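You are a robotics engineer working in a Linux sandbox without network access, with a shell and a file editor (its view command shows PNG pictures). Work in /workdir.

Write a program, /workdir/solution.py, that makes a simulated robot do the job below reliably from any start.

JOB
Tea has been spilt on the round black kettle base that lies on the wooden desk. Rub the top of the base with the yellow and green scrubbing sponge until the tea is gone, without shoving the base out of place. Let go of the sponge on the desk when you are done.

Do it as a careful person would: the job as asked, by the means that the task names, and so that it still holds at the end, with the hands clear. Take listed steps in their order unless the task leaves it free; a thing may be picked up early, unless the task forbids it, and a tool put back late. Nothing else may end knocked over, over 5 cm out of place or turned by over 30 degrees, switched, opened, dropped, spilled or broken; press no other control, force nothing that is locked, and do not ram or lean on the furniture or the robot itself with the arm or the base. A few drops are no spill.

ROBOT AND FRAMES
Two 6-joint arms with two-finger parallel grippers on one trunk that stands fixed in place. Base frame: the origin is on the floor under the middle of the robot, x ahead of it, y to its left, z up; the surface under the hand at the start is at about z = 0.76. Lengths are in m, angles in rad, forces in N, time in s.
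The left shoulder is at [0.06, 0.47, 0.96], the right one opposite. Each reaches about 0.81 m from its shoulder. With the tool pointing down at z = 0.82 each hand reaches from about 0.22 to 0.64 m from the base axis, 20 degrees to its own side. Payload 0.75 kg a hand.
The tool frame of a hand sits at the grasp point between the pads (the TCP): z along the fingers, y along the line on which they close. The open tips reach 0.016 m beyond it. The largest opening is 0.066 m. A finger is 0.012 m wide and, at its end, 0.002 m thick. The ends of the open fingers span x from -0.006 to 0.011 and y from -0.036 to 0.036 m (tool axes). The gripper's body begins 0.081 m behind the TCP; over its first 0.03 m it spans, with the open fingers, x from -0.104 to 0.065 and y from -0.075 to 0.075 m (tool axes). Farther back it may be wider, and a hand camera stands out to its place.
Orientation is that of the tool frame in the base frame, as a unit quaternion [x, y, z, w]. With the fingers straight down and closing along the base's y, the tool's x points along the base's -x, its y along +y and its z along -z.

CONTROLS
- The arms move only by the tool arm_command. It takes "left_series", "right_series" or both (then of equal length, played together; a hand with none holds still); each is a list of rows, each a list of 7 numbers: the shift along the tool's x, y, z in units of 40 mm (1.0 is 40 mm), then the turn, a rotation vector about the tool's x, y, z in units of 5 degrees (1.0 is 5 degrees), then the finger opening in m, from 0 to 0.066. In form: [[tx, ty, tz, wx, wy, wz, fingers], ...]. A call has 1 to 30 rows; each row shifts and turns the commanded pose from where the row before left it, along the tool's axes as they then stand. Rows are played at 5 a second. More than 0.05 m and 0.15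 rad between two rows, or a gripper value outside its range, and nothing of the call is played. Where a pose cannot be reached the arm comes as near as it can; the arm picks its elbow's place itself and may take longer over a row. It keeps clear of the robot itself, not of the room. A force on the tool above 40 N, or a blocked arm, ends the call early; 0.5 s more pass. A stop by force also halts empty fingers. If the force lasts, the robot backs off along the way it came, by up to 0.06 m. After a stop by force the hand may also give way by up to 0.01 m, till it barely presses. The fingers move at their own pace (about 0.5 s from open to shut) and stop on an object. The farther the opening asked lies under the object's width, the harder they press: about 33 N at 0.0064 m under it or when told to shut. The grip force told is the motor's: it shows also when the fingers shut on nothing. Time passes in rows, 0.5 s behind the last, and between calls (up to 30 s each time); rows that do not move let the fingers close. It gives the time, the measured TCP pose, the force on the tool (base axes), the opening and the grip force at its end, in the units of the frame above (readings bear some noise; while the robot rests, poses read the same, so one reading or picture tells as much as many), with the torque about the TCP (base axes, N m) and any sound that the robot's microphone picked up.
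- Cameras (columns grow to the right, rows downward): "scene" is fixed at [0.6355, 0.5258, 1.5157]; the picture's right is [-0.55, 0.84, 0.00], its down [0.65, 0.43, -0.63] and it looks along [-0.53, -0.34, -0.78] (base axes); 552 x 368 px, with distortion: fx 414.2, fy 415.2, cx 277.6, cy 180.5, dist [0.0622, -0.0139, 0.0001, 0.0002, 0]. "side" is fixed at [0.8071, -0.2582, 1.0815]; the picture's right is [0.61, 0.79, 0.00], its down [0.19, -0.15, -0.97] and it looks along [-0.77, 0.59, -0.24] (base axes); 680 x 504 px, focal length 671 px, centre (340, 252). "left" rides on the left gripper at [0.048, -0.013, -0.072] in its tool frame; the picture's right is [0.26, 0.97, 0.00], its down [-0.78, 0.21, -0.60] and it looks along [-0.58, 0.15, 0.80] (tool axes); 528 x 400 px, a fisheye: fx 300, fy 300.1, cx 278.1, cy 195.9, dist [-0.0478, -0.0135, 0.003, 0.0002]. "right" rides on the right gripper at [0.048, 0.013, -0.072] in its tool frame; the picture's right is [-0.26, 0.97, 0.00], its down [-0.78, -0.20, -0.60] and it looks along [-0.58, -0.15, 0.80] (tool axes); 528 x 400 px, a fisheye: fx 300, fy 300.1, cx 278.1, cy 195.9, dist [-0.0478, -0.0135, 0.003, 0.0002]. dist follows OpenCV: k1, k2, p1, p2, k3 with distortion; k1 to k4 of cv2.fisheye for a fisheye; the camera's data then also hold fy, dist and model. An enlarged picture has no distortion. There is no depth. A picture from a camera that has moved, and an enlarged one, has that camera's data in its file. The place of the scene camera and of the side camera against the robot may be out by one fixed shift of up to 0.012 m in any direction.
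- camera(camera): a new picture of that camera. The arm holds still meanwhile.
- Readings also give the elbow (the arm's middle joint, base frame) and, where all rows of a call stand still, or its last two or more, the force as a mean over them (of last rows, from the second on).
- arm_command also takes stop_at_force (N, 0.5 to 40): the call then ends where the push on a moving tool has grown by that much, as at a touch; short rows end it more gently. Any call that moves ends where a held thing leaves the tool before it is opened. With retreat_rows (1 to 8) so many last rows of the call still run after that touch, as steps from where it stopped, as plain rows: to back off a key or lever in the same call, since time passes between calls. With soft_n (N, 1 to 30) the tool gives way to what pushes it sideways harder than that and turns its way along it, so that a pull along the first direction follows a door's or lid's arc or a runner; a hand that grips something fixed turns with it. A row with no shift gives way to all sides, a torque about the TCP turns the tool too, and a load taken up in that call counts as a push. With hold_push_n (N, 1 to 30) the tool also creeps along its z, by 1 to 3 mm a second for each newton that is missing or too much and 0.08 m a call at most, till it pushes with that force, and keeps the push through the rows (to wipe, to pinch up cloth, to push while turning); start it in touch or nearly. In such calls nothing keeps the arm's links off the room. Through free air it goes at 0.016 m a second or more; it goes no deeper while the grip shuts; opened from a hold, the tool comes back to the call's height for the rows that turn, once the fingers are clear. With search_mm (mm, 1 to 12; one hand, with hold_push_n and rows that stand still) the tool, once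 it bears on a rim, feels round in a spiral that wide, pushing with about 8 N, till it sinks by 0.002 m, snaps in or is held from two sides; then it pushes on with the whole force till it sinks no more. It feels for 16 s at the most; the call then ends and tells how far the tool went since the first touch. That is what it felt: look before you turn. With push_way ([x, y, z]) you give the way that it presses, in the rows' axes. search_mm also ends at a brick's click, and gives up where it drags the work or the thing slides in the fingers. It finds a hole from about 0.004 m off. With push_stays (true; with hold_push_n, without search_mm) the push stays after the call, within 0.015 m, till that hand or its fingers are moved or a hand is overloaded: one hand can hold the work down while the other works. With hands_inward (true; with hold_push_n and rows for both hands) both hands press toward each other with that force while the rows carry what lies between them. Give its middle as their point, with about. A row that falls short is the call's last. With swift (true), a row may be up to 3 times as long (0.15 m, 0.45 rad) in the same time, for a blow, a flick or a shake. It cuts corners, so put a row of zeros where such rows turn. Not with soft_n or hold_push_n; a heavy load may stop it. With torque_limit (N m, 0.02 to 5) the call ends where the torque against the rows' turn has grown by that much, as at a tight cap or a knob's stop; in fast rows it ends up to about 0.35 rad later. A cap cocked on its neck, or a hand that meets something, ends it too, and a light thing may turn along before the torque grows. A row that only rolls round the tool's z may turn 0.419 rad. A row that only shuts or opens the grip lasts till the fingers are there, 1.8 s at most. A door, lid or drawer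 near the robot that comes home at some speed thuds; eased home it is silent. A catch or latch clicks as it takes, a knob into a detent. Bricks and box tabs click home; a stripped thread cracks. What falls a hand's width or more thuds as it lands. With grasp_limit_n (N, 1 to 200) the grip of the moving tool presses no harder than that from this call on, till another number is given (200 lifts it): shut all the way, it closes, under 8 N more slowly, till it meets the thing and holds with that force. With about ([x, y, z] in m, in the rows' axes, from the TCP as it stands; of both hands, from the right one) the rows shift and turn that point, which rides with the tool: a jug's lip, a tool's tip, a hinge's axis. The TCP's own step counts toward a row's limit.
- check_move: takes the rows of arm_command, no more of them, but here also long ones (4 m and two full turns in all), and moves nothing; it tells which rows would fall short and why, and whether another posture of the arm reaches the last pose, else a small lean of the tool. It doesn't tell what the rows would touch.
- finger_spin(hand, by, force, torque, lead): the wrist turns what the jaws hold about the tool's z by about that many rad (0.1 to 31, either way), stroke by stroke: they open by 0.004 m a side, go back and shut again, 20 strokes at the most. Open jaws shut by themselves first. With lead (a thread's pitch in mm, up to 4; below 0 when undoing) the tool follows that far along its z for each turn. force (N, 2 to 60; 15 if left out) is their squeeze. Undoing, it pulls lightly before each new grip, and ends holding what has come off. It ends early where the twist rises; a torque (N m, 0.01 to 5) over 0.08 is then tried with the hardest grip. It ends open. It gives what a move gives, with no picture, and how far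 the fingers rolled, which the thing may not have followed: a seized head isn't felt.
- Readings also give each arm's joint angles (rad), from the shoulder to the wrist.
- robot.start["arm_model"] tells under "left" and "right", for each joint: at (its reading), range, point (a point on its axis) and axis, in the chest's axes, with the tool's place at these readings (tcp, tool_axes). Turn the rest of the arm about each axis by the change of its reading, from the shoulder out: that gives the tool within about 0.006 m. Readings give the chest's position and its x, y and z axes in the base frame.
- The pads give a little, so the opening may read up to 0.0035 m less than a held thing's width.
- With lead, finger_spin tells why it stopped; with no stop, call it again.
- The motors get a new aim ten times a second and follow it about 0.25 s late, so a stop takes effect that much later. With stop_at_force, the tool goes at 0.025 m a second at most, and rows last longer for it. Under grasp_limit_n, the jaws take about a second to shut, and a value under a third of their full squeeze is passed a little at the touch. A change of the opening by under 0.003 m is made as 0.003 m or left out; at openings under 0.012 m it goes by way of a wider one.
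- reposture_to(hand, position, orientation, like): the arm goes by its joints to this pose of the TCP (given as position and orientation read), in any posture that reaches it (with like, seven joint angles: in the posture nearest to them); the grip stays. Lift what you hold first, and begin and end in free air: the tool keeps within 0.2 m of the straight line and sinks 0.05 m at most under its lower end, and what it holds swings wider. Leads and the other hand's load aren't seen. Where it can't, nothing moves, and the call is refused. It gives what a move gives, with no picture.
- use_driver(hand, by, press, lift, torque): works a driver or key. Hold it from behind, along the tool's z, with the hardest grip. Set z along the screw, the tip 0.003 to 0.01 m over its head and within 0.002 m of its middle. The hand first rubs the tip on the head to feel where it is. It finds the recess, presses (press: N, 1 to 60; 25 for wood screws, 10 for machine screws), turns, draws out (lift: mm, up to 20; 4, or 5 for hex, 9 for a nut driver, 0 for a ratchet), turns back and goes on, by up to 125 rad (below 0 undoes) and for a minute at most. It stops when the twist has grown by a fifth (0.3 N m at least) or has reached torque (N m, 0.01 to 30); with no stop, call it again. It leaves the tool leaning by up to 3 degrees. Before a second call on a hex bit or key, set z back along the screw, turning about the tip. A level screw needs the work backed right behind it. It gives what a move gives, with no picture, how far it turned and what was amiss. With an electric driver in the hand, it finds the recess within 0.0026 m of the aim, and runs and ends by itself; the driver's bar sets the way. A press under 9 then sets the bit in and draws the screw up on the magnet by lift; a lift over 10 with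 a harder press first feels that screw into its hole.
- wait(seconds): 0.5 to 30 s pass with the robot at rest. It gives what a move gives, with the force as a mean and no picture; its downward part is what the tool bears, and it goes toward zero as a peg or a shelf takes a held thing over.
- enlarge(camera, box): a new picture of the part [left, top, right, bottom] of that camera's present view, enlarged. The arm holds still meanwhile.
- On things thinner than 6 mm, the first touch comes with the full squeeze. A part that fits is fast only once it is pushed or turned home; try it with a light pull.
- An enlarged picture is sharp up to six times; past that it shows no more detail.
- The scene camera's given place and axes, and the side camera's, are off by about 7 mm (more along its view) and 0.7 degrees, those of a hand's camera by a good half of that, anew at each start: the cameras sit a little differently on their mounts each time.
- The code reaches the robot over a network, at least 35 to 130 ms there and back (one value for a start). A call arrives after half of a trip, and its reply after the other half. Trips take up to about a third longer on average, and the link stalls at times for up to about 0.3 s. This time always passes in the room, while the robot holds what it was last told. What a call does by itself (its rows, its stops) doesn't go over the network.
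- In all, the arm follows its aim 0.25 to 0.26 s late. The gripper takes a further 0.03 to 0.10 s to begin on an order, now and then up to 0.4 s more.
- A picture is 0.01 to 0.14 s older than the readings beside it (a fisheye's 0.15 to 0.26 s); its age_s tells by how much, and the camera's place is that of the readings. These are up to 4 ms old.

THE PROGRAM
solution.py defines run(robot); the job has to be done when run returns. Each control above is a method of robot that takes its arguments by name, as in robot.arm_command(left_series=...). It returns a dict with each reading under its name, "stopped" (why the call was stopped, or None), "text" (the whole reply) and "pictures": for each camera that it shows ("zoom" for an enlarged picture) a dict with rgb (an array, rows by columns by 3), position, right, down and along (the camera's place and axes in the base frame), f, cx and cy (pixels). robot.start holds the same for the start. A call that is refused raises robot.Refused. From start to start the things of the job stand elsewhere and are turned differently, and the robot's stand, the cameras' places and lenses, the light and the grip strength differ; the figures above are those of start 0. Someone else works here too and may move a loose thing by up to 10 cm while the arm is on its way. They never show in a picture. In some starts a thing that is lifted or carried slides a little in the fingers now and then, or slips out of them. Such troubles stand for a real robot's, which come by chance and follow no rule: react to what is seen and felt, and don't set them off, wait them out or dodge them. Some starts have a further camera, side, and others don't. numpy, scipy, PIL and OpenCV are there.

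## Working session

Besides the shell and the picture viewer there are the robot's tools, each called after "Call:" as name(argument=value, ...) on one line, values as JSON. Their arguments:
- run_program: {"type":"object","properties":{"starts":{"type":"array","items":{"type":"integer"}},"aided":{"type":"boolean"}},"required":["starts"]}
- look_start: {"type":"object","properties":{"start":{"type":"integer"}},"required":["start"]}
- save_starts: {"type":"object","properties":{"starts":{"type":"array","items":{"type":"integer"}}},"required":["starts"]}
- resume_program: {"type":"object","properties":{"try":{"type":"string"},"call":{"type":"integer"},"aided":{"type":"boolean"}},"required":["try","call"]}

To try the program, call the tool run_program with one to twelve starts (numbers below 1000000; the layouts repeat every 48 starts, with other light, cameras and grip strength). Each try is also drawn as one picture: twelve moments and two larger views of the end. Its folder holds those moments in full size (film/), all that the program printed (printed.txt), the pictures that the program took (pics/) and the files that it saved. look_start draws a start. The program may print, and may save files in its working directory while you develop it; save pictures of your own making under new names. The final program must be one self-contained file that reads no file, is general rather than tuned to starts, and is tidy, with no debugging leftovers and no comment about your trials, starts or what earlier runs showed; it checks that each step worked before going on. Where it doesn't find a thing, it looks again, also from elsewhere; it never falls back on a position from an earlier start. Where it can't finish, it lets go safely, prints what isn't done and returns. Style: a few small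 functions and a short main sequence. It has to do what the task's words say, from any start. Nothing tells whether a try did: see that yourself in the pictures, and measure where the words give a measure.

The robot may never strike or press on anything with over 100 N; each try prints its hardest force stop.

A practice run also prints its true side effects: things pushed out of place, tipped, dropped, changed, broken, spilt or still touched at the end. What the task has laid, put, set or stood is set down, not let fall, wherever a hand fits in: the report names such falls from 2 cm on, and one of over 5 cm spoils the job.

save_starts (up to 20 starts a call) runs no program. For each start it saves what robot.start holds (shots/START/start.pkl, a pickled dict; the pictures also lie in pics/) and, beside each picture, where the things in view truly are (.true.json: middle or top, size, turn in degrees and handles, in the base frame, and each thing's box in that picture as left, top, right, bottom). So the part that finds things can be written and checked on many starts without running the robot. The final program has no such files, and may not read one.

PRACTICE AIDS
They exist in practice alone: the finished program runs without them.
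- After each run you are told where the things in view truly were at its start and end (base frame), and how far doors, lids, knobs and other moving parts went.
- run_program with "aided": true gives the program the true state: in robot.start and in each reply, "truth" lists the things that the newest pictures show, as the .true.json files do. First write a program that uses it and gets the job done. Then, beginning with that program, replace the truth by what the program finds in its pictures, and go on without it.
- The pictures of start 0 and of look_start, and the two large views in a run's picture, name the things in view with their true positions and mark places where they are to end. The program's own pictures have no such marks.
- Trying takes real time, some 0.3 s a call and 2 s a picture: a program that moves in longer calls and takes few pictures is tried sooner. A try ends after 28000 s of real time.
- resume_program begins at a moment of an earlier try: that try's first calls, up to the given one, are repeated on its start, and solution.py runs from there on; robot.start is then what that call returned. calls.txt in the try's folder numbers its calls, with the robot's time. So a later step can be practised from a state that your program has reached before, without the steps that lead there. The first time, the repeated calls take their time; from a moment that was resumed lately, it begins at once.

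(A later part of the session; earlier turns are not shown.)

```bash
cd /workdir && ls && cat build.sh && wc -l src/* hooks.py && cat src/a_head.py src/b_vision.py
```

```text
__pycache__
build.sh
core.py
dbg.py
devarm.py
flow.py
geo.py
hooks.py
last.sh
lib_dev.py
main.py
mont.py
my
pics
plot.py
runs
sheet.py
shots
show0.py
show1.py
solution.py
src
start0
t_base.py
t_free.py
t_glob.py
t_tea.py
v1.py
v2.py
v3.py
v4.py
v5.py
x1.py
x2.py
#!/bin/bash
# build.sh [extra files appended to solution.py]
cd /workdir; cat src/[a-e]_*.py > main.py; cat main.py "$@" > solution.py
   98 src/a_head.py
  115 src/b_vision.py
   89 src/c_fit.py
  148 src/d_hand.py
  327 src/e_job.py
   69 hooks.py
  846 total
"""Rub the spilt tea off the kettle base with the sponge, then leave the sponge on the desk."""
from collections import namedtuple

import cv2
import numpy as np
from scipy.ndimage import map_coordinates
from scipy.optimize import least_squares
from scipy.spatial.transform import Rotation

UP = np.array([0.0, 0.0, 1.0])
DESK_Z = 0.76
SPONGE = np.array([0.093, 0.063, 0.030])     # length and width of the green face, and its height
SPONGE_CORNER = 0.007
BASE_RADIUS, BASE_HEIGHT = 0.0895, 0.023
DISH_RADIUS, RIM_HEIGHT = 0.0755, 0.006      # the flat top of the base lies inside a low rim

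OPEN = 0.066
TIP = np.array([0.004, 0.0, 0.016])          # midway between the fingertips, tool axes
# Outlines of the two open fingertips as the left hand's camera sees them, in the plane of the tips.
TIP_OUTLINES = np.array([[[0.0049, -0.0449], [0.009, -0.0325], [-0.0003, -0.032], [-0.0092, -0.0351]],
                         [[0.0052, 0.0504], [0.009, 0.0339], [-0.0008, 0.0338], [-0.0112, 0.0396]]])
JOINTS = [0, 1, 3, 4, 5, 6]                  # the six readings that belong to moving joints
PLAY = np.array([0.003, 0.020, 0.010, 0.004, 0.005, 0.003])   # how far each joint trails its command

WRIST, REACH, TWIST = 0.2, 0.588, 2.6        # wrist behind the TCP, its greatest reach, the hand's greatest twist
PITCHES = (0.0, 0.15, 0.3, 0.45)             # pitching the fingers outwards adds to the reach
TRAVEL_Z = 0.93                              # an empty hand travels at least this high

# The sponge is held near one end. Its free end then yields like a brush and cannot drag the light base along.
SQUEEZE = 0.035                              # opening that holds the sponge
EDGE = np.array([0.044, 0.0, 0.032])         # the lower edge of the free end, from the middle of the top face
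CARRY = 0.035                                # the sponge is carried this high over the desk
SLIDE = 0.04                                 # the open fingers slide this far to come off its end
PRESS = 0.010                                # its edge is aimed this far under the surface that it rubs
ROUNDS = 8

CELL = 0.005                                 # maps of the desk are drawn on this grid
GRID = np.stack(np.meshgrid(np.arange(-0.5, 0.9, CELL), np.arange(-1.1, 1.1, CELL), indexing="ij"), -1)


# What a near picture tells: the middle of a thing's top, and how the hand truly leans from its reading.
Sponge = namedtuple("Sponge", "middle yaw lean")
Base = namedtuple("Base", "middle lean")
# Where the fingertips sit on the sponge: along it from its middle, under its top, and the fingers' pitch.
Grip = namedtuple("Grip", "along depth pitch", defaults=(0.026, 0.022, 0.0))


class Trouble(Exception):
    """A step did not work."""


# ---------------------------------------------------------------- geometry

def turn(vector):
    return Rotation.from_rotvec(vector).as_matrix()


def turn_vector(matrix):
    return Rotation.from_matrix(matrix).as_rotvec()


def heading(angle):
    return np.array([np.cos(angle), np.sin(angle), 0.0])


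def bearing(vector):
    return np.arctan2(vector[..., 1], vector[..., 0])


def nearest(angle, to, period=2 * np.pi):
    return to + (angle - to + period / 2) % period - period / 2


def apart(first, second):
    return np.linalg.norm(first[..., :2] - second[..., :2], axis=-1)


def at_height(points, z):
    return np.concatenate([points[..., :2], np.full(points.shape[:-1] + (1,), z)], -1)


def fingers_down(yaw, pitch=0.0):
    """Tool axes with the hand camera looking towards yaw and the fingers pitched that way from straight down."""
    return np.column_stack([-heading(yaw), heading(yaw + np.pi / 2), -UP]) @ turn([0, -pitch, 0])


def level(lean):
    """The turn from the hand's axes as read to its true axes."""
    return turn([*lean, 0.0])


def line(start, end, step, angle=0.09):
    """Evenly spaced poses from start (left out) to end."""
    shift, twist = end[0] - start[0], turn_vector(start[1].T @ end[1])
    count = int(np.ceil(max(np.linalg.norm(shift) / step, np.linalg.norm(twist) / angle, 1)))
    return [(start[0] + shift * k / count, start[1] @ turn(twist * k / count)) for k in range(1, count + 1)]


# ---------------------------------------------------------------- pictures

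class View:
    """A picture with its camera. A hand's camera also knows the point that the hand's lean turns about."""

    def __init__(self, picture):
        image = cv2.GaussianBlur(picture["rgb"].astype(np.float32), (0, 0), 0.7)
        self.image = image * np.clip(225 / (np.percentile(image[..., 0], 97) + 1), 1, 4).astype(np.float32)
        self.position = self.pivot = np.array(picture["position"], float)
        axes = np.array([picture["right"], picture["down"], picture["along"]], float).T
        self.axes = Rotation.from_matrix(axes).as_matrix()
        self.focal = np.array([picture["f"], picture.get("fy", picture["f"])])
        self.centre = np.array([picture["cx"], picture["cy"]])
        fisheye, dist = picture.get("model") == "fisheye", np.array(picture.get("dist", np.zeros(5)), float)
        self.angles = np.linspace(0, 1.35 if fisheye else 0.9, 400)
        plain = self.angles if fisheye else np.tan(self.angles)
        terms = dist[:4] if fisheye else dist[[0, 1, 4]]
        self.radii = plain * (1 + sum(k * plain ** (2 * i + 2) for i, k in enumerate(terms)))
        red, green, blue = self.image.transpose(2, 0, 1)
        self.greenness = np.log((green + 10) / (np.maximum(red, blue) + 10))
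        self.warmth = np.minimum(red - blue, 8 * (red - green)) + 3 * np.maximum(red - 205, 0)
        self.yellowness = np.where(green < 225, np.log((green + 10) / (blue + 10)), np.nan)
        self.brightness = self.image.max(2)

    def pixels(self, points):
        local = (points - self.position) @ self.axes
        off_axis = np.linalg.norm(local[..., :2], axis=-1) + 1e-12
        radius = np.interp(np.arctan2(off_axis, local[..., 2]), self.angles, self.radii, right=9.0)
        return local[..., :2] * (radius / off_axis)[..., None] * self.focal + self.centre

    def rays(self, pixels):
        flat = (pixels - self.centre) / self.focal
        radius = np.linalg.norm(flat, axis=-1) + 1e-12
        angle = np.interp(radius, self.radii, self.angles)
        local = np.concatenate([flat * (np.sin(angle) / radius)[..., None], np.cos(angle)[..., None]], -1)
        return local @ self.axes.T

    def on_plane(self, rays, z, lean=(0.0, 0.0)):
        """Where rays meet a level plane, given the hand's true lean."""
        origin, rays = self.pivot + level(lean) @ (self.position - self.pivot), rays @ level(lean).T
        return origin + rays * ((z - origin[2]) / np.minimum(rays[..., 2], -0.02))[..., None]

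    def inside(self, pixels, margin=2):
        return np.all((pixels >= margin) & (pixels < np.array(self.image.shape[1::-1]) - margin - 1), axis=-1)

    def read(self, channel, points):
        """A channel's values at points of the room; NaN where the picture does not show them."""
        pixels = self.pixels(points)
        return np.where(self.inside(pixels), sample(channel, pixels), np.nan)


def sample(image, pixels):
    return map_coordinates(image, [pixels[..., 1], pixels[..., 0]], order=1, mode="nearest")


def green_outlines(view):
    contours, _ = cv2.findContours((view.greenness > 0.09).astype(np.uint8), cv2.RETR_EXTERNAL, cv2.CHAIN_APPROX_NONE)
    return [contour[:, 0] for contour in contours if cv2.contourArea(contour) > 80]


def sponge_sightings(view):
    """Green patches that could be the sponge's top: (likeness, middle, yaw, outline), the likeliest first."""
    found = []
    for outline in green_outlines(view):
        points = view.on_plane(view.rays(outline.astype(float)), DESK_Z + SPONGE[2])
        flat = (points[:, :2] * 1000).astype(np.float32)
        middle, size, angle = cv2.minAreaRect(flat)
        scale = np.sort(size)[::-1] / 1000 / SPONGE[:2]
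        fill = cv2.contourArea(flat) / (np.prod(size) + 1e-9)
        likeness = np.exp(-np.sum(np.log(scale + 1e-9) ** 2) / 0.2 - max(0.88 - fill, 0) ** 2 / 0.03)
        yaw = np.radians(angle + (90 if size[1] > size[0] else 0))
        found.append((likeness, at_height(np.array(middle) / 1000, DESK_Z + SPONGE[2]), yaw, outline))
    return sorted((one for one in found if one[0] > 0.1), key=lambda one: -one[0])


def spot_sponge(views):
    """Roughly where the sponge lies, from the sighting that the views agree on best; None if there is none."""
    seen = [one for view in views for one in sponge_sightings(view)]
    support = [one[0] + sum(other[0] for other in seen if apart(one[1], other[1]) < 0.06) for one in seen]
    return Sponge(*seen[np.argmax(support)][1:3], np.zeros(2)) if max(support, default=0) > 0.7 else None


def base_likeness(view):
    """For each cell of the grid, the share of a base's outline that shows round it as grey against wood."""
    warmth = np.stack([view.read(view.warmth, at_height(GRID, z)) for z in (DESK_Z, DESK_Z + BASE_HEIGHT)])
    grey, wood = np.all(warmth < 45, axis=0), np.any(warmth > 50, axis=0)

    def shifted(mask, radius, angle):
        return np.roll(mask, -np.round(heading(angle)[:2] * radius / CELL).astype(int), (0, 1))

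    angles = np.linspace(0, 2 * np.pi, 40, endpoint=False)
    edge = np.mean([shifted(grey, 0.85 * BASE_RADIUS, a) & shifted(wood, 1.15 * BASE_RADIUS, a) for a in angles], 0)
    holes = np.mean([shifted(wood, 0.55 * BASE_RADIUS, a) for a in angles], 0)
    return np.maximum(edge - 2 * holes - 0.3, 0).astype(np.float32) / 0.7


def spot_base(views, wrong):
    """The rough middle of the base's top, away from places that proved wrong; None if no view shows it."""
    votes = sum(cv2.GaussianBlur(cv2.dilate(base_likeness(view) ** 2, np.ones((7, 7))), (0, 0), 2) for view in views)
    for place in wrong:
        votes[apart(GRID, place) < 0.06] = 0
    best = np.unravel_index(votes.argmax(), votes.shape)
    return at_height(GRID[best], DESK_Z + BASE_HEIGHT) if votes[best] > 0.1 else None


def bare_desk(views):
    """For each cell of the grid, how surely the desk round it is bare wood, from -1 to 1."""
    votes = np.zeros(GRID.shape[:2], np.float32)
    for view in views:
        red, green, blue = (view.read(view.image[..., i], at_height(GRID, DESK_Z)) for i in range(3))
        steep = apart(GRID, view.position) < 2 * (view.position[2] - DESK_Z)
        votes += steep & (red > 130) & (blue < 0.68 * red) & (green > 0.55 * red) & (green < red) & (green > blue)
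    return cv2.GaussianBlur(np.minimum(votes, 1) * 2 - 1, (0, 0), 0.04 / CELL)
```

```bash
cd /workdir && cat src/c_fit.py src/d_hand.py
```

```text
def camera_shift(side, view, axes, brightest):
    """How far a hand's camera sits from its given place (tool axes), from where it sees the open fingertips."""
    image = np.log(brightest + 10.0)
    steps = np.arange(-32.0, 33.0)
    shifts = np.stack(np.meshgrid(steps, steps), -1).reshape(-1, 1, 2)
    tips, seen = [], []
    for outline in TIP_OUTLINES * [1, 1 if side == "left" else -1]:
        points = view.pivot + at_height(outline, TIP[2]) @ axes.T
        corners = view.pixels(points)
        along = np.repeat(np.diff(corners, axis=0), 10, axis=0)
        edge = np.repeat(corners[:-1], 10, axis=0) + along * np.tile(np.linspace(0.08, 0.92, 10), 3)[:, None]
        outward = along[:, ::-1] * [1, -1] / np.linalg.norm(along, axis=1)[:, None]
        outward *= 1.5 * np.sign(np.sum((edge - corners.mean(0)) * outward))
        contrast = sample(image, edge + shifts + outward) - sample(image, edge + shifts - outward)
        score = (np.clip(contrast, -0.3, 0.7) + 0.1 * contrast).mean(1)
        tips.append(points[1:3].mean(0))
        seen.append(view.pixels(tips[-1]) + shifts[score.argmax(), 0])
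    return least_squares(lambda shift: (view.pixels(np.array(tips) - axes @ shift) - seen).ravel(),
                         np.zeros(3), x_scale=0.001).x


def fit_edge(misfit, start, expected, spread):
    """Find the values that bring an edge's misfit (pixels) down, heedless of outliers and near what is expected."""
    def residuals(x):
        off = misfit(x)
        return np.r_[off / np.sqrt(1 + np.abs(off)) * 20 / np.sqrt(len(off)), (x - expected) / spread]

    return least_squares(residuals, start, x_scale=np.minimum(spread, 0.05))


def fit_sponge(view, outline):
    """Fit the sponge's top face to an outline in a near view: (sponge, mean misfit in pixels)."""
    rays, top = view.rays(outline.astype(float)), DESK_Z + SPONGE[2]

    def misfit(x):
        points = (view.on_plane(rays, x[2], x[4:]) - x[:3]) @ turn(UP * x[3])
        beyond = np.abs(points[:, :2]) - SPONGE[:2] / 2 + SPONGE_CORNER
        distance = np.linalg.norm(np.maximum(beyond, 0), axis=1) + np.minimum(beyond.max(1), 0) - SPONGE_CORNER
        return distance * view.focal[0] / np.linalg.norm(view.position - x[:3])

    middle, _, angle = cv2.minAreaRect((view.on_plane(rays, top)[:, :2] * 1000).astype(np.float32))
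    starts = [np.array([*np.array(middle) / 1000, top, np.radians(angle + quarter), 0, 0]) for quarter in (0, 90)]
    spread = np.array([0.05, 0.05, 0.006, 1.0, 0.06, 0.06])
    x = min((fit_edge(misfit, start, start, spread) for start in starts), key=lambda fit: fit.cost).x
    return Sponge(x[:3], x[3], x[4:]), np.mean(np.abs(misfit(x)))


def wood_edges(view):
    """Rays to where wood borders on something grey, and rays just beside them on the grey side."""
    wood = cv2.GaussianBlur((view.warmth > 50).astype(np.float32), (0, 0), 2)
    rows, columns = np.nonzero(cv2.Canny((wood * 255).astype(np.uint8), 60, 120))
    slope = np.stack(np.gradient(wood)[::-1], -1)[rows, columns]
    pixels, inward = np.stack([columns, rows], -1), -slope / (np.linalg.norm(slope, axis=1)[:, None] + 1e-9)
    keep = view.inside(pixels, 5) & (sample(view.greenness, pixels + 4 * inward) < 0.15)
    along = inward[:, ::-1] * [1, -1]
    return view.rays(pixels[keep]), view.rays((pixels + along)[keep])


def fit_base(view, guess, within):
    """Fit the base's outer edge near a guess; None unless a good part of the circle shows."""
    rays, beside = wood_edges(view)
    points = view.on_plane(rays, guess.middle[2], guess.lean)
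    inward = np.cross(view.on_plane(beside, guess.middle[2], guess.lean) - points, UP)
    inward /= np.linalg.norm(inward, axis=1)[:, None]
    votes = points + BASE_RADIUS * inward
    keep = (apart(votes, guess.middle) < within) & (np.sum((view.position - points) * inward, 1) > 0)
    if keep.sum() < 40:
        return None
    rays, inward, votes = rays[keep], inward[keep], votes[keep]
    sectors = np.eye(36)[np.floor(bearing(inward) * 18 / np.pi).astype(int) % 36]
    coverage = np.minimum((apart(votes[:, None], votes) < 0.015) @ sectors, 5).sum(1)
    x = np.r_[votes[coverage.argmax()], guess.lean]

    def misfit(x):
        off = apart(view.on_plane(rays[chosen], x[2], x[3:]), x) - BASE_RADIUS
        return off * view.focal[0] / np.linalg.norm(view.position - x[:3])

    expected, spread = x, np.array([0.05, 0.05, 0.005, 0.03, 0.03])
    for slack in (0.015, 0.006, 0.003):
        outward = view.on_plane(rays, x[2], x[3:]) - x[:3]
        radius = np.linalg.norm(outward, axis=1)
        chosen = (np.abs(radius - BASE_RADIUS) < slack) & (np.sum(outward * inward, 1) < -0.95 * radius)
        if np.sum(sectors[chosen].sum(0) >= 3) < 8:
            return None
        x = fit_edge(misfit, x, expected, spread).x
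    fit_base.dbg = (np.sum(sectors[chosen].sum(0) >= 3), np.mean(np.abs(misfit(x))), view.pixels(view.position + rays[chosen]))
    return Base(x[:3], x[3:])


# ---------------------------------------------------------------- arms

class Hand:
    """One arm, moved by poses of its TCP in the base frame."""

    def __init__(self, robot, side):
        self.robot, self.side, self.fingers = robot, side, OPEN
        start, model = robot.start, robot.start["arm_model"][side]
        chest, chest_axes = np.array(start["chest position"]), np.array(start["chest axes"])
        self.rest, self.limits = np.array(model["at"])[JOINTS], np.array(model["range"])[JOINTS]
        self.pivots = chest + np.array(model["point"])[JOINTS] @ chest_axes
        self.hinges = np.array(model["axis"])[JOINTS] @ chest_axes
        self.hinges /= np.linalg.norm(self.hinges, axis=1)[:, None]
        self.rest_tcp = chest + np.array(model["tcp"]) @ chest_axes
        self.rest_axes = Rotation.from_matrix((np.array(model["tool_axes"]) @ chest_axes).T).as_matrix()
        self.shoulder = self.pivots[1]
        self.lag, self.shift = np.zeros(6), np.zeros(3)
        self.held = None
        self.read(start)
        view = View(start["pictures"][side])
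        self.mount = (view.position - self.position) @ self.axes
        self.brightest = view.brightness

    def read(self, reply):
        self.joints = np.array(reply[self.side + "_joint angles"])[JOINTS]
        self.position = np.array(reply[self.side + "_position"])
        self.axes = Rotation.from_quat(reply[self.side + "_orientation"]).as_matrix()
        self.opening, self.squeeze = reply[self.side + "_opening"], reply[self.side + "_finger_force"]

    def forward(self, joints):
        """The TCP's position and axes at these joint angles, and the Jacobian."""
        axes, origin, hinges, pivots = np.eye(3), np.zeros(3), [], []
        for hinge, pivot, step in zip(self.hinges, self.pivots, turn(self.hinges * (joints - self.rest)[:, None])):
            hinges.append(axes @ hinge)
            pivots.append(axes @ pivot + origin)
            origin, axes = origin + axes @ (pivot - step @ pivot), axes @ step
        tcp = axes @ self.rest_tcp + origin
        return tcp, axes @ self.rest_axes, np.hstack([np.cross(hinges, tcp - pivots), hinges]).T

    def inverse(self, position, axes, joints):
        for _ in range(30):
            tcp, now, jacobian = self.forward(joints)
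            error = np.r_[position - tcp, turn_vector(axes @ now.T)]
            if np.abs(error).max() < 2e-5:
                break
            step = np.linalg.solve(jacobian.T @ jacobian + 1e-5 * np.eye(6), jacobian.T @ error)
            joints = np.clip(joints + step * min(1, 0.3 / np.abs(step).max()), *self.limits.T)
        return joints

    def outward(self, point):
        """The yaw in which the arm points when it reaches for a point."""
        return bearing(point - self.shoulder)

    def yaw(self, position, axes):
        """The yaw of a pose, counted the way round that the wrist can turn."""
        return nearest(bearing(axes[:, 1]) - np.pi / 2, self.outward(position))

    def reaches(self, position, axes):
        wrist = position - WRIST * axes[:, 2]
        return (np.linalg.norm(wrist - self.shoulder) < REACH and apart(wrist, self.shoulder) > 0.17
                and abs(self.yaw(position, axes) - self.outward(position)) < TWIST)

    def holds(self):
        return self.fingers < OPEN and self.squeeze > 1.5

    def play(self, rows):
        reply = self.robot.arm_command(**{self.side + "_series": rows})
        self.read(reply)
        if reply["stopped"]:
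            self.lag = np.zeros(6)
        return reply["stopped"]

    def follow(self, poses):
        """Go through poses, one a row, leading each joint by its play."""
        poses = list(poses)
        while poses:
            before, joints, lag, rows = self.joints, self.joints, self.lag, []
            aim = self.forward(joints + lag)[:2]
            while poses and len(rows) < 26:
                wanted = self.inverse(*poses.pop(0), joints)
                joints, lag = wanted, np.clip(lag + 8 * (wanted - joints), -PLAY, PLAY)
                for to in line(aim, self.forward(joints + lag)[:2], 0.045, 0.14):
                    shift, twist = (to[0] - aim[0]) @ aim[1], turn_vector(aim[1].T @ to[1])
                    rows.append([*(shift / 0.04).tolist(), *(np.degrees(twist) / 5).tolist(), self.fingers])
                    aim = to
            stopped = self.play(rows)
            if stopped:
                raise Trouble(f"the {self.side} arm stopped: {stopped}")
            dragged = (self.joints - before) * np.sign(lag) > 0.004
            self.lag = np.where(dragged, np.sign(lag) * PLAY, np.clip(joints + lag - self.joints, -PLAY, PLAY))
            if self.fingers < OPEN and not self.holds():
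                raise Trouble("the sponge slipped out of the fingers")

    def move(self, position, axes=None, step=0.03, about=np.zeros(3)):
        """Go to a pose so that the point about (tool axes) keeps to a straight line."""
        axes = self.axes if axes is None else axes
        swing = self.yaw(position, axes) - self.yaw(self.position, self.axes)
        tilt = turn_vector(self.axes.T @ turn(-UP * swing) @ axes)
        start, end = self.position + self.axes @ about, position + axes @ about
        count = int(np.ceil(max(np.linalg.norm(end - start) / step, np.hypot(swing, np.linalg.norm(tilt)) / 0.11, 1)))
        shares = np.arange(1, count + 1) / count
        turns = [turn(UP * swing * share) @ self.axes @ turn(tilt * share) for share in shares]
        self.follow((start + (end - start) * share - now @ about, now) for share, now in zip(shares, turns))

    def travel(self, position, axes):
        """Take the empty hand to a pose, over the top of whatever stands on the desk."""
        if apart(position, self.position) > 0.06:
            if self.position[2] < TRAVEL_Z - 0.02:
                self.move(self.raised(self.position, self.axes))
            if position[2] < TRAVEL_Z - 0.02:
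                self.move(self.raised(position, axes), axes, step=0.04)
        self.move(position, axes, step=0.04 if position[2] > TRAVEL_Z - 0.02 else 0.02)

    def raised(self, position, axes):
        """The place above a pose at travelling height, drawn in towards the shoulder as far as the reach demands."""
        above = at_height(position, TRAVEL_Z)
        beyond = np.linalg.norm(above - WRIST * axes[:, 2] - self.shoulder) - REACH
        return above - heading(self.outward(above)) * max(1.2 * beyond, 0)

    def park(self):
        place = at_height(self.shoulder + [0.22, -0.05 * np.sign(self.shoulder[1]), 0], 1.05)
        if np.linalg.norm(place - self.position) > 0.04:
            self.travel(place, fingers_down(0.0))

    def set_fingers(self, opening):
        self.fingers = opening
        for _ in range(3):
            if not self.play([[0] * 6 + [opening]] * 4):
                break

    def look(self):
        """A picture at rest. Those with the fingertips in free air also tell how the camera sits on its mount."""
        self.read(self.robot.wait(seconds=0.5))
        view = View(self.robot.camera(camera=self.side)["pictures"][self.side])
        view.pivot = self.position
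        if self.fingers == OPEN and self.position[2] > DESK_Z + 0.09:
            self.brightest = np.maximum(self.brightest, view.brightness)
            self.shift = camera_shift(self.side, view, self.axes, self.brightest)
        view.position = view.position + self.axes @ self.shift
        return view

    def unhidden(self, view, pixels):
        """Which pixels of this hand's latest view lie clear of its open fingers."""
        rays, camera = view.rays(pixels.astype(float)) @ self.axes, self.mount + self.shift
        crossing = camera + rays * (TIP[2] - camera[2]) / np.maximum(rays[..., 2:], 0.01)
        return view.inside(pixels, 3) & ((np.abs(crossing[..., 1]) < 0.0305) | (crossing[..., 0] > 0.0115))
```

```bash
cd /workdir && cat src/e_job.py hooks.py
```

```text
# ---------------------------------------------------------------- looking for things

def fixed_views(robot):
    names = [name for name in robot.start["pictures"] if name not in ("left", "right")]
    return [View(robot.camera(camera=name)["pictures"][name]) for name in names]


def search(robot, hands, spot, name):
    """Look for a thing from where the cameras are, then with the arms out of the way, then all round each arm."""
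    found = spot(fixed_views(robot) + [hand.look() for hand in hands])
    if found is not None:
        return found
    for hand in hands:
        hand.park()
    views = fixed_views(robot)
    for hand in hands:
        for angle in np.sign(hand.shoulder[1]) * np.array([-0.9, 0.0, 0.9, 1.8]):
            hand.travel(at_height(hand.shoulder + 0.3 * heading(angle), 1.05), fingers_down(angle))
            views.append(hand.look())
            found = spot(views)
            if found is not None:
                return found
        hand.park()
    raise Trouble(f"the {name} is nowhere to be seen")


def make_room(hands, working):
    for hand in hands:
        if hand is not working:
            hand.park()


def look_over_base(hand, base, height, swing):
    """Bring the base into the gap between the fingers and measure it: (view, base), the base None if it isn't there."""
    sight = np.array([-0.41, -hand.mount[1] / (TIP[2] - hand.mount[2]), 1.0])
    for pitch in PITCHES:
        axes = fingers_down(hand.outward(base.middle) + swing, pitch)
        position = base.middle - axes @ (hand.mount + sight * height / -(axes @ sight)[2])
        if hand.reaches(position, axes):
            break
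    hand.travel(position, axes)
    view = hand.look()
    return view, fit_base(view, base, 0.13)


def find_base(robot, hands):
    """The hand that is nearer to the base, and the base as it sees it."""
    wrong = []
    for _ in range(3):
        middle = search(robot, hands, lambda views: spot_base(views, wrong), "kettle base")
        hand = min(hands, key=lambda one: apart(one.shoulder, middle))
        make_room(hands, hand)
        _, base = look_over_base(hand, Base(middle, np.zeros(2)), 0.26, 0.0)
        if base is not None:
            return hand, base
        wrong.append(middle)
    raise Trouble("nothing that looks like the kettle base proves to be it")


def find_tea(hand, base):
    """The base measured anew and the tea on it, as points from its middle. Glare moves between the two looks."""
    steps = np.arange(-DISH_RADIUS, DISH_RADIUS, 0.001)
    dish = at_height(np.stack(np.meshgrid(steps, steps), -1), -RIM_HEIGHT)
    inside, tea = apart(dish, np.zeros(2)) < DISH_RADIUS - 0.002, np.zeros(dish.shape[:2], bool)
    for height, swing in ((0.25, -0.5), (0.23, 0.5)):
        view, base = look_over_base(hand, base, height, swing)
        if base is None:
            raise Trouble("the kettle base is no longer where it was")
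        pixels = view.pixels(view.pivot + (base.middle + dish - view.pivot) @ level(base.lean))
        shown = inside & hand.unhidden(view, pixels) & (sample(view.greenness, pixels) < 0.15)
        yellow = np.where(shown, sample(view.yellowness, pixels), np.nan)
        yellow = np.nan_to_num(yellow - np.nanmedian(yellow))
        tea |= cv2.GaussianBlur(yellow, (0, 0), 1.2) > 0.15
    return base, dish[tea] if tea.sum() > 10 else np.zeros((0, 3))


def measure_sponge(hand, guess):
    """The sponge as a near picture shows it."""
    view = hand.look()
    for outline in sorted(green_outlines(view), key=len, reverse=True)[:3]:
        outline = outline[hand.unhidden(view, outline)][::3]
        if len(outline) > 30 and apart(view.on_plane(view.rays(outline.mean(0)), guess.middle[2]), guess.middle) < 0.15:
            sponge, misfit = fit_sponge(view, outline)
            if misfit < 2.0:
                return sponge._replace(yaw=nearest(sponge.yaw, guess.yaw, np.pi))
    raise Trouble("the sponge does not lie as it did")


# ---------------------------------------------------------------- handling the sponge

def grasp_pose(sponge, grip, side=1, roll=0.0, push=0.0):
    """The hand's pose on a lying sponge; it may be rolled so that one finger is low, and that finger pushed inwards."""
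    ahead, across = heading(sponge.yaw), heading(sponge.yaw + np.pi / 2) * side
    axes = turn(ahead * roll * side) @ fingers_down(sponge.yaw, grip.pitch)
    low_tip = sponge.middle + ahead * grip.along + across * (push - OPEN / 2) - UP * grip.depth
    return low_tip - axes @ (TIP - [0, side * OPEN / 2, 0]), level(sponge.lean).T @ axes


def can_grasp(hand, sponge, grip):
    stations = (grip._replace(along=0.0, depth=-0.06), grip._replace(along=grip.along + SLIDE, depth=-0.01))
    return all(hand.reaches(*grasp_pose(sponge, station)) for station in stations)


def plan_grasp(hand, sponge, pitches):
    """The sponge with the yaw from which this hand can take it, and the grip; None if it is out of reach."""
    facing = nearest(sponge.yaw, hand.outward(sponge.middle), np.pi)
    plans = ((sponge._replace(yaw=facing + flip), Grip(pitch=pitch))
             for pitch in pitches for flip in (0.0, np.pi))
    return next((plan for plan in plans if can_grasp(hand, *plan)), None)


def slip_over(hand, sponge, grip, side):
    """The sponge fills the open hand exactly: one finger goes down first and pushes it into line for the other."""
    def pose(roll, push, depth):
        position, axes = grasp_pose(sponge, grip._replace(depth=depth), side, roll, push)
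        return position, turn(UP * side * 6 * max(push, 0)) @ axes

    stations = [(hand.position, hand.axes), pose(0.21, -0.005, -0.012), pose(0.21, -0.005, 0.006),
                pose(0.21, 0.004, 0.006), pose(0.0, 0.009, 0.006), pose(0.0, 0.011, grip.depth)]
    legs = [line(start, end, step, 0.045) for start, end, step in
            zip(stations, stations[1:], (0.008, 0.006, 0.004, 0.02, 0.005))]
    hand.follow(legs[0] + legs[1] + legs[1][-1:] + legs[2] + legs[3] + legs[4])


def pick_up(hand, sponge, grip):
    """Take the sponge by one end, measuring it on the way down, and lift it."""
    side = 1 if np.sin(hand.outward(sponge.middle) - sponge.yaw) > 0 else -1
    hand.travel(*grasp_pose(sponge, grip._replace(along=0.0, depth=-0.06)))
    sponge = measure_sponge(hand, sponge)
    for _ in range(4):
        if not hand.reaches(*grasp_pose(sponge, grip)):
            raise Trouble("the sponge lies out of this hand's reach")
        hover = grasp_pose(sponge, grip._replace(along=0.0, depth=-0.014), side, 0.21, -0.005)
        hand.move(*hover, step=0.02)
        before, sponge = sponge, measure_sponge(hand, sponge)
        if apart(before.middle, sponge.middle) < 0.003 and np.linalg.norm(hand.position - hover[0]) < 0.005:
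            break
    slip_over(hand, sponge, grip, side)
    sponge = measure_sponge(hand, sponge)
    tip = hand.position + level(sponge.lean) @ hand.axes @ TIP
    along, across, height = (tip - sponge.middle) @ turn(UP * sponge.yaw)
    if abs(along - grip.along) > 0.01 or abs(across) > 0.005 or abs(height + grip.depth) > 0.008:
        raise Trouble("the fingers did not get round the sponge")
    hand.held = grip._replace(along=along, depth=-height), sponge.lean
    hand.set_fingers(SQUEEZE)
    hand.move(hand.position + UP * CARRY, step=0.01)


def carry(hand, position, axes):
    """Move the held sponge, turning it about its middle."""
    grip, _ = hand.held
    hand.move(position, axes, step=0.02, about=TIP + turn([0, grip.pitch, 0]) @ [grip.along, 0, 0])


def clings(hand):
    """Whether green still shows at the fingertips."""
    view = hand.look()
    gap = np.stack(np.meshgrid(np.linspace(-0.006, 0.013, 10), np.linspace(-0.031, 0.031, 40)), -1)
    return np.mean(view.read(view.greenness, hand.position + at_height(gap, TIP[2]) @ hand.axes.T) > 0.09) > 0.01


def let_go(hand):
    """Open and slide off the sponge's end; where it clings to the fingers, go back and rock them free."""
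    hand.set_fingers(OPEN)
    hand.held = None
    position, axes = hand.position, hand.axes
    away = heading(hand.yaw(position, axes)) * SLIDE + UP * 0.035
    for rock in (0.35, -0.35, 0.35, -0.35):
        hand.move(position + away, axes, step=0.006)
        if not clings(hand):
            return
        hand.move(position, axes, step=0.01)
        for pitch in (rock, -rock):
            rocked = axes @ turn([0, pitch, 0])
            hand.move(position + (axes - rocked) @ TIP, rocked, about=TIP)
        hand.move(position, axes, about=TIP)
    raise Trouble("the sponge clings to the fingers")


def free_place(robot, hand, base, home, taker=None):
    """Where and how this hand can lay the sponge on bare desk, keeping close to the line from its home to the base.

    With a taker, that hand can take it from there."""
    grip, lean = hand.held
    way = (base.middle - home)[:2]
    between = home[:2] + np.clip((GRID - home[:2]) @ way / (way @ way + 1e-9), 0, 1)[..., None] * way
    bare = bare_desk([View(picture) for picture in robot.start["pictures"].values()] + fixed_views(robot))
    cost = apart(GRID, between) + 0.2 * apart(GRID, home) - 0.05 * bare
    usable = (apart(GRID, base.middle) > BASE_RADIUS + 0.085) & (apart(GRID, between) < 0.2)
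    for one in (hand, taker or hand):
        usable &= apart(GRID, one.shoulder) < REACH - 0.015
    now = hand.yaw(hand.position, hand.axes)
    for cell in GRID[usable][np.argsort(cost[usable])][:1500:3]:
        for swing in sorted(np.arange(-12, 12) * np.pi / 12, key=abs):
            sponge = Sponge(at_height(cell, DESK_Z + SPONGE[2]), now + swing, lean)
            if can_grasp(hand, sponge, grip) and (taker is None or can_take(taker, sponge)):
                return sponge
    raise Trouble("there is no free place for the sponge")


def can_take(hand, sponge):
    """Whether a hand can take the sponge with reach to spare."""
    farther = sponge.middle + 0.015 * heading(hand.outward(sponge.middle))
    return plan_grasp(hand, sponge._replace(middle=farther, lean=np.zeros(2)), (0.0, 0.15)) is not None


def put_down(hand, place):
    position, axes = grasp_pose(place, hand.held[0])
    carry(hand, position + UP * CARRY, axes)
    hand.move(position - UP * 0.001, axes, step=0.008)
    let_go(hand)


def fetch_sponge(robot, hands, wiper, base, sponge, home):
    """Get the sponge into the wiping hand; where that cannot reach it, the other hand first brings it over."""
    helper = next(hand for hand in hands if hand is not wiper)
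    plan = plan_grasp(wiper, sponge, (0.0, 0.15))
    bringing = None if plan else plan_grasp(helper, sponge, PITCHES)
    if bringing:
        make_room(hands, helper)
        pick_up(helper, *bringing)
        sponge = free_place(robot, helper, base, home, wiper)
        put_down(helper, sponge)
    plan = plan or plan_grasp(wiper, sponge._replace(lean=np.zeros(2)), PITCHES)
    if not plan:
        raise Trouble("the sponge lies out of reach")
    make_room(hands, wiper)
    pick_up(wiper, *plan)


# ---------------------------------------------------------------- rubbing

def rub_pose(hand, base, yaw, tilt, out, height):
    """The pose with the sponge's free edge that far out from the base's middle and that high over its top."""
    grip, _ = hand.held
    edge = base.middle - heading(yaw) * out + UP * (height - RIM_HEIGHT)
    tip = edge + fingers_down(yaw, tilt) @ ([-grip.along, 0, grip.depth] - EDGE)
    axes = fingers_down(yaw, tilt + grip.pitch)
    return tip - axes @ TIP, level(base.lean).T @ axes


def plan_strokes(hand, base, tea):
    """(yaw, tilt) of overlapping strokes from the base's middle to its rim, over the tea or else all round."""
    strokes = {}
    for yaw in hand.outward(base.middle) + np.linspace(-TWIST, TWIST, 61):
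        for tilt in (0.6, 0.45, 0.27):
            if all(hand.reaches(*rub_pose(hand, base, yaw, tilt, out, 0.015)) for out in (0.0, DISH_RADIUS)):
                strokes[yaw] = tilt
    chosen = []
    if not len(tea):
        tea = np.array([heading(angle) for angle in np.linspace(0, 2 * np.pi, 24)]) * 0.04
    while len(tea) and strokes and len(chosen) < 10:
        covered = {yaw: (tea @ heading(yaw) < 0.005) & (np.abs(tea @ heading(yaw + np.pi / 2)) < 0.016)
                   for yaw in strokes}
        best = max(strokes, key=lambda yaw: covered[yaw].sum())
        if not covered[best].any():
            break
        chosen.append((best, strokes[best]))
        tea = tea[~covered[best]]
    return sorted(chosen)


def rub(hand, base, tea, press):
    """Rub out to the rim and back along each stroke, measuring the base before each and easing off if it gives."""
    strokes = plan_strokes(hand, base, tea)
    if not strokes:
        raise Trouble("the tea is out of reach")
    for number, (yaw, tilt) in enumerate(strokes):
        for _ in range(3):
            carry(hand, *rub_pose(hand, base, yaw, tilt, 0.02, 0.02))
            before, base = base, fit_base(hand.look(), base, 0.13)
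            if base is None:
                raise Trouble("the kettle base is no longer where it was")
            if apart(before.middle, base.middle) < 0.012:
                break
        if number and apart(before.middle, base.middle) > 0.008:
            press -= 0.003
        outs = np.linspace(0.0, DISH_RADIUS - 0.008, 14)
        hand.follow([rub_pose(hand, base, yaw, tilt, 0.0, height) for height in np.linspace(0.014, 0.004 - press, 5)]
                    + [rub_pose(hand, base, yaw, tilt, out, 0.004 - press) for out in outs])
        hand.follow([rub_pose(hand, base, yaw, tilt, out, -press) for out in outs[::-1]]
                    + [rub_pose(hand, base, yaw, tilt, 0.0, height) for height in (0.0, 0.01, 0.02)])
    return base


# ---------------------------------------------------------------- the job

def clear_hands(robot, hands, base, home):
    """After a mishap: lay the sponge down if it is still held, and get the fingers free of it."""
    for hand in hands:
        for _ in range(3):
            try:
                if hand.holds():
                    hand.move(at_height(hand.position, max(hand.position[2], DESK_Z + 0.07)), step=0.01)
                    put_down(hand, free_place(robot, hand, base, home))
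                elif hand.fingers < OPEN or hand.position[2] < DESK_Z + 0.05:
                    let_go(hand)
                hand.park()
                break
            except (Trouble, robot.Refused) as trouble:
                print(f"While clearing the {hand.side} hand: {trouble}.")


def run(robot):
    hands = [Hand(robot, "left"), Hand(robot, "right")]
    base, home, rubs, laid_down = None, None, 0, True
    for round_ in range(ROUNDS + 1):
        try:
            wiper, base = find_base(robot, hands)
            base, tea = find_tea(wiper, base)
            if rubs and laid_down and not len(tea):
                wiper.park()
                print("The tea is gone and the sponge lies on the desk.")
                return
            if round_ < ROUNDS:
                sponge = search(robot, hands, spot_sponge, "sponge")
                home, laid_down = sponge.middle if home is None else home, False
                fetch_sponge(robot, hands, wiper, base, sponge, home)
                if len(tea) or not rubs:
                    base, rubs = rub(wiper, base, tea, PRESS + 0.002 * min(rubs, 2)), rubs + 1
                put_down(wiper, free_place(robot, wiper, base, home))
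                laid_down = True
        except (Trouble, robot.Refused) as trouble:
            print(f"Beginning again: {trouble}.")
            clear_hands(robot, hands, base, home)
    clear_hands(robot, hands, base, home)
    print("Not done: the base is not seen to be clean" + ("." if laid_down else ", nor the sponge to lie on the desk."))


# ---- development hooks
np.set_printoptions(precision=4, suppress=True, linewidth=170)
LAST = {}
def _wrap_robot(robot):
    class R:
        start = robot.start; Refused = robot.Refused
        def __getattr__(self, name):
            f = getattr(robot, name)
            def g(**k):
                r = f(**k)
                for t in r.get('truth') or []: LAST[t['name']] = t
                if 't' in r: LAST['t'] = r['t']; LAST['reply'] = r
                if r.get('stopped'): print('   STOP', r['stopped'][:110])
                for key in r:
                    if 'reach' in key: print('   REACH', key[:100])
                return r
            return g
    for t in robot.start.get('truth') or []: LAST[t['name']] = t
    return R()
def mm(v): return (np.asarray(v) * 1000).round().astype(int).tolist()
def deg(v): return np.degrees(v).round(1).tolist()
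def tru():
    s, b = LAST.get('sponge'), LAST.get('kettle base')
    return f"S{s and mm(s['centre'] + [s['top_z']])} B{b and (mm(b['centre'][:2]), b['yaw'])}"
def st(h, tag=''): print(f"{str(tag):7s} t{LAST.get('t', 0):.0f}", mm(h.position), h.squeeze, tru())
def zoom(robot, cam, P, r=0.07):
    if cam not in zoom.c: zoom.c[cam] = View(robot.camera(camera=cam)['pictures'][cam])
    v = zoom.c[cam]; P = np.array(P, float)
    u = v.pixels(P); k = r / np.linalg.norm(v.position - P) * v.focal[0]; H, W = v.image.shape[:2]
    box = [int(max(0, u[0] - k * 1.3)), int(max(0, u[1] - k)), int(min(W, u[0] + k * 1.3)), int(min(H, u[1] + k))]
    if box[2] - box[0] > 20 and box[3] - box[1] > 20: return robot.enlarge(camera=cam, box=box)
zoom.c = {}
def resume(robot, side='left', grip=OPEN):
    robot.start.setdefault('pictures', {})
    if side not in robot.start['pictures']: robot.start['pictures'].update(robot.camera(camera=side)['pictures'])
    a = Hand(robot, side); a.grip = grip; return a
import builtins, functools
_LOG = open('log.txt', 'w'); SUM = []
def print(*a):
    builtins.print(*a, file=_LOG, flush=True)
    t = ' '.join(map(str, a))
    if not t.startswith(' ') or ('STOP' in t and 'row 2 (' not in t) or 'REACH' in t or 'clings True' in t: builtins.print(f"[{LAST.get('t', 0):.0f}]", t[:170])
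    elif 'find_tea' in t or 'pick_up' in t and 'TROUBLE' not in t: builtins.print(t.split(' S[')[0].split(' SNone')[0])
def _log(name, show):
    f = globals()[name]
    def g(*a, **k):
        try: r = f(*a, **k)
        except Trouble as e: print(f" t{LAST.get('t', 0):.0f} {name} TROUBLE {e}", tru()); raise
        print(f" t{LAST.get('t', 0):.0f} {name}", show(r, *a)); return r
    globals()[name] = g
def _sp(s): return f"{mm(s.middle)} {deg(s.yaw):.0f} {deg(s.lean)}"
_log('fit_sponge', lambda r, *a: f"{_sp(r[0])} e{r[1]:.2f} n{len(a[1])} {tru()}")
_log('fit_base', lambda r, *a: r and f"{mm(r.middle)} {deg(r.lean)} n{fit_base.dbg[0]} e{fit_base.dbg[1]:.2f} {tru()}")
_log('find_tea', lambda r, *a: f"{len(r[1])} {len(r[1]) and mm(r[1].mean(0))}")
_log('pick_up', lambda r, h, *a: f"{h.side} {mm(h.held[0])} {h.squeeze} shift{mm(h.shift)} {tru()}")
_log('free_place', lambda r, *a: _sp(r))
_log('clings', lambda r, *a: f"{r} {tru()}")
_log('plan_strokes', lambda r, *a: deg(np.array(r)))
_run = run
def run(robot):
    robot = _wrap_robot(robot)
    try: _run(robot)
    finally:
        b = LAST.get('kettle base')
        if b:
            for cam in ('scene', 'side'):
                if cam in robot.start['pictures']: zoom(robot, cam, b['centre'], 0.09)
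```

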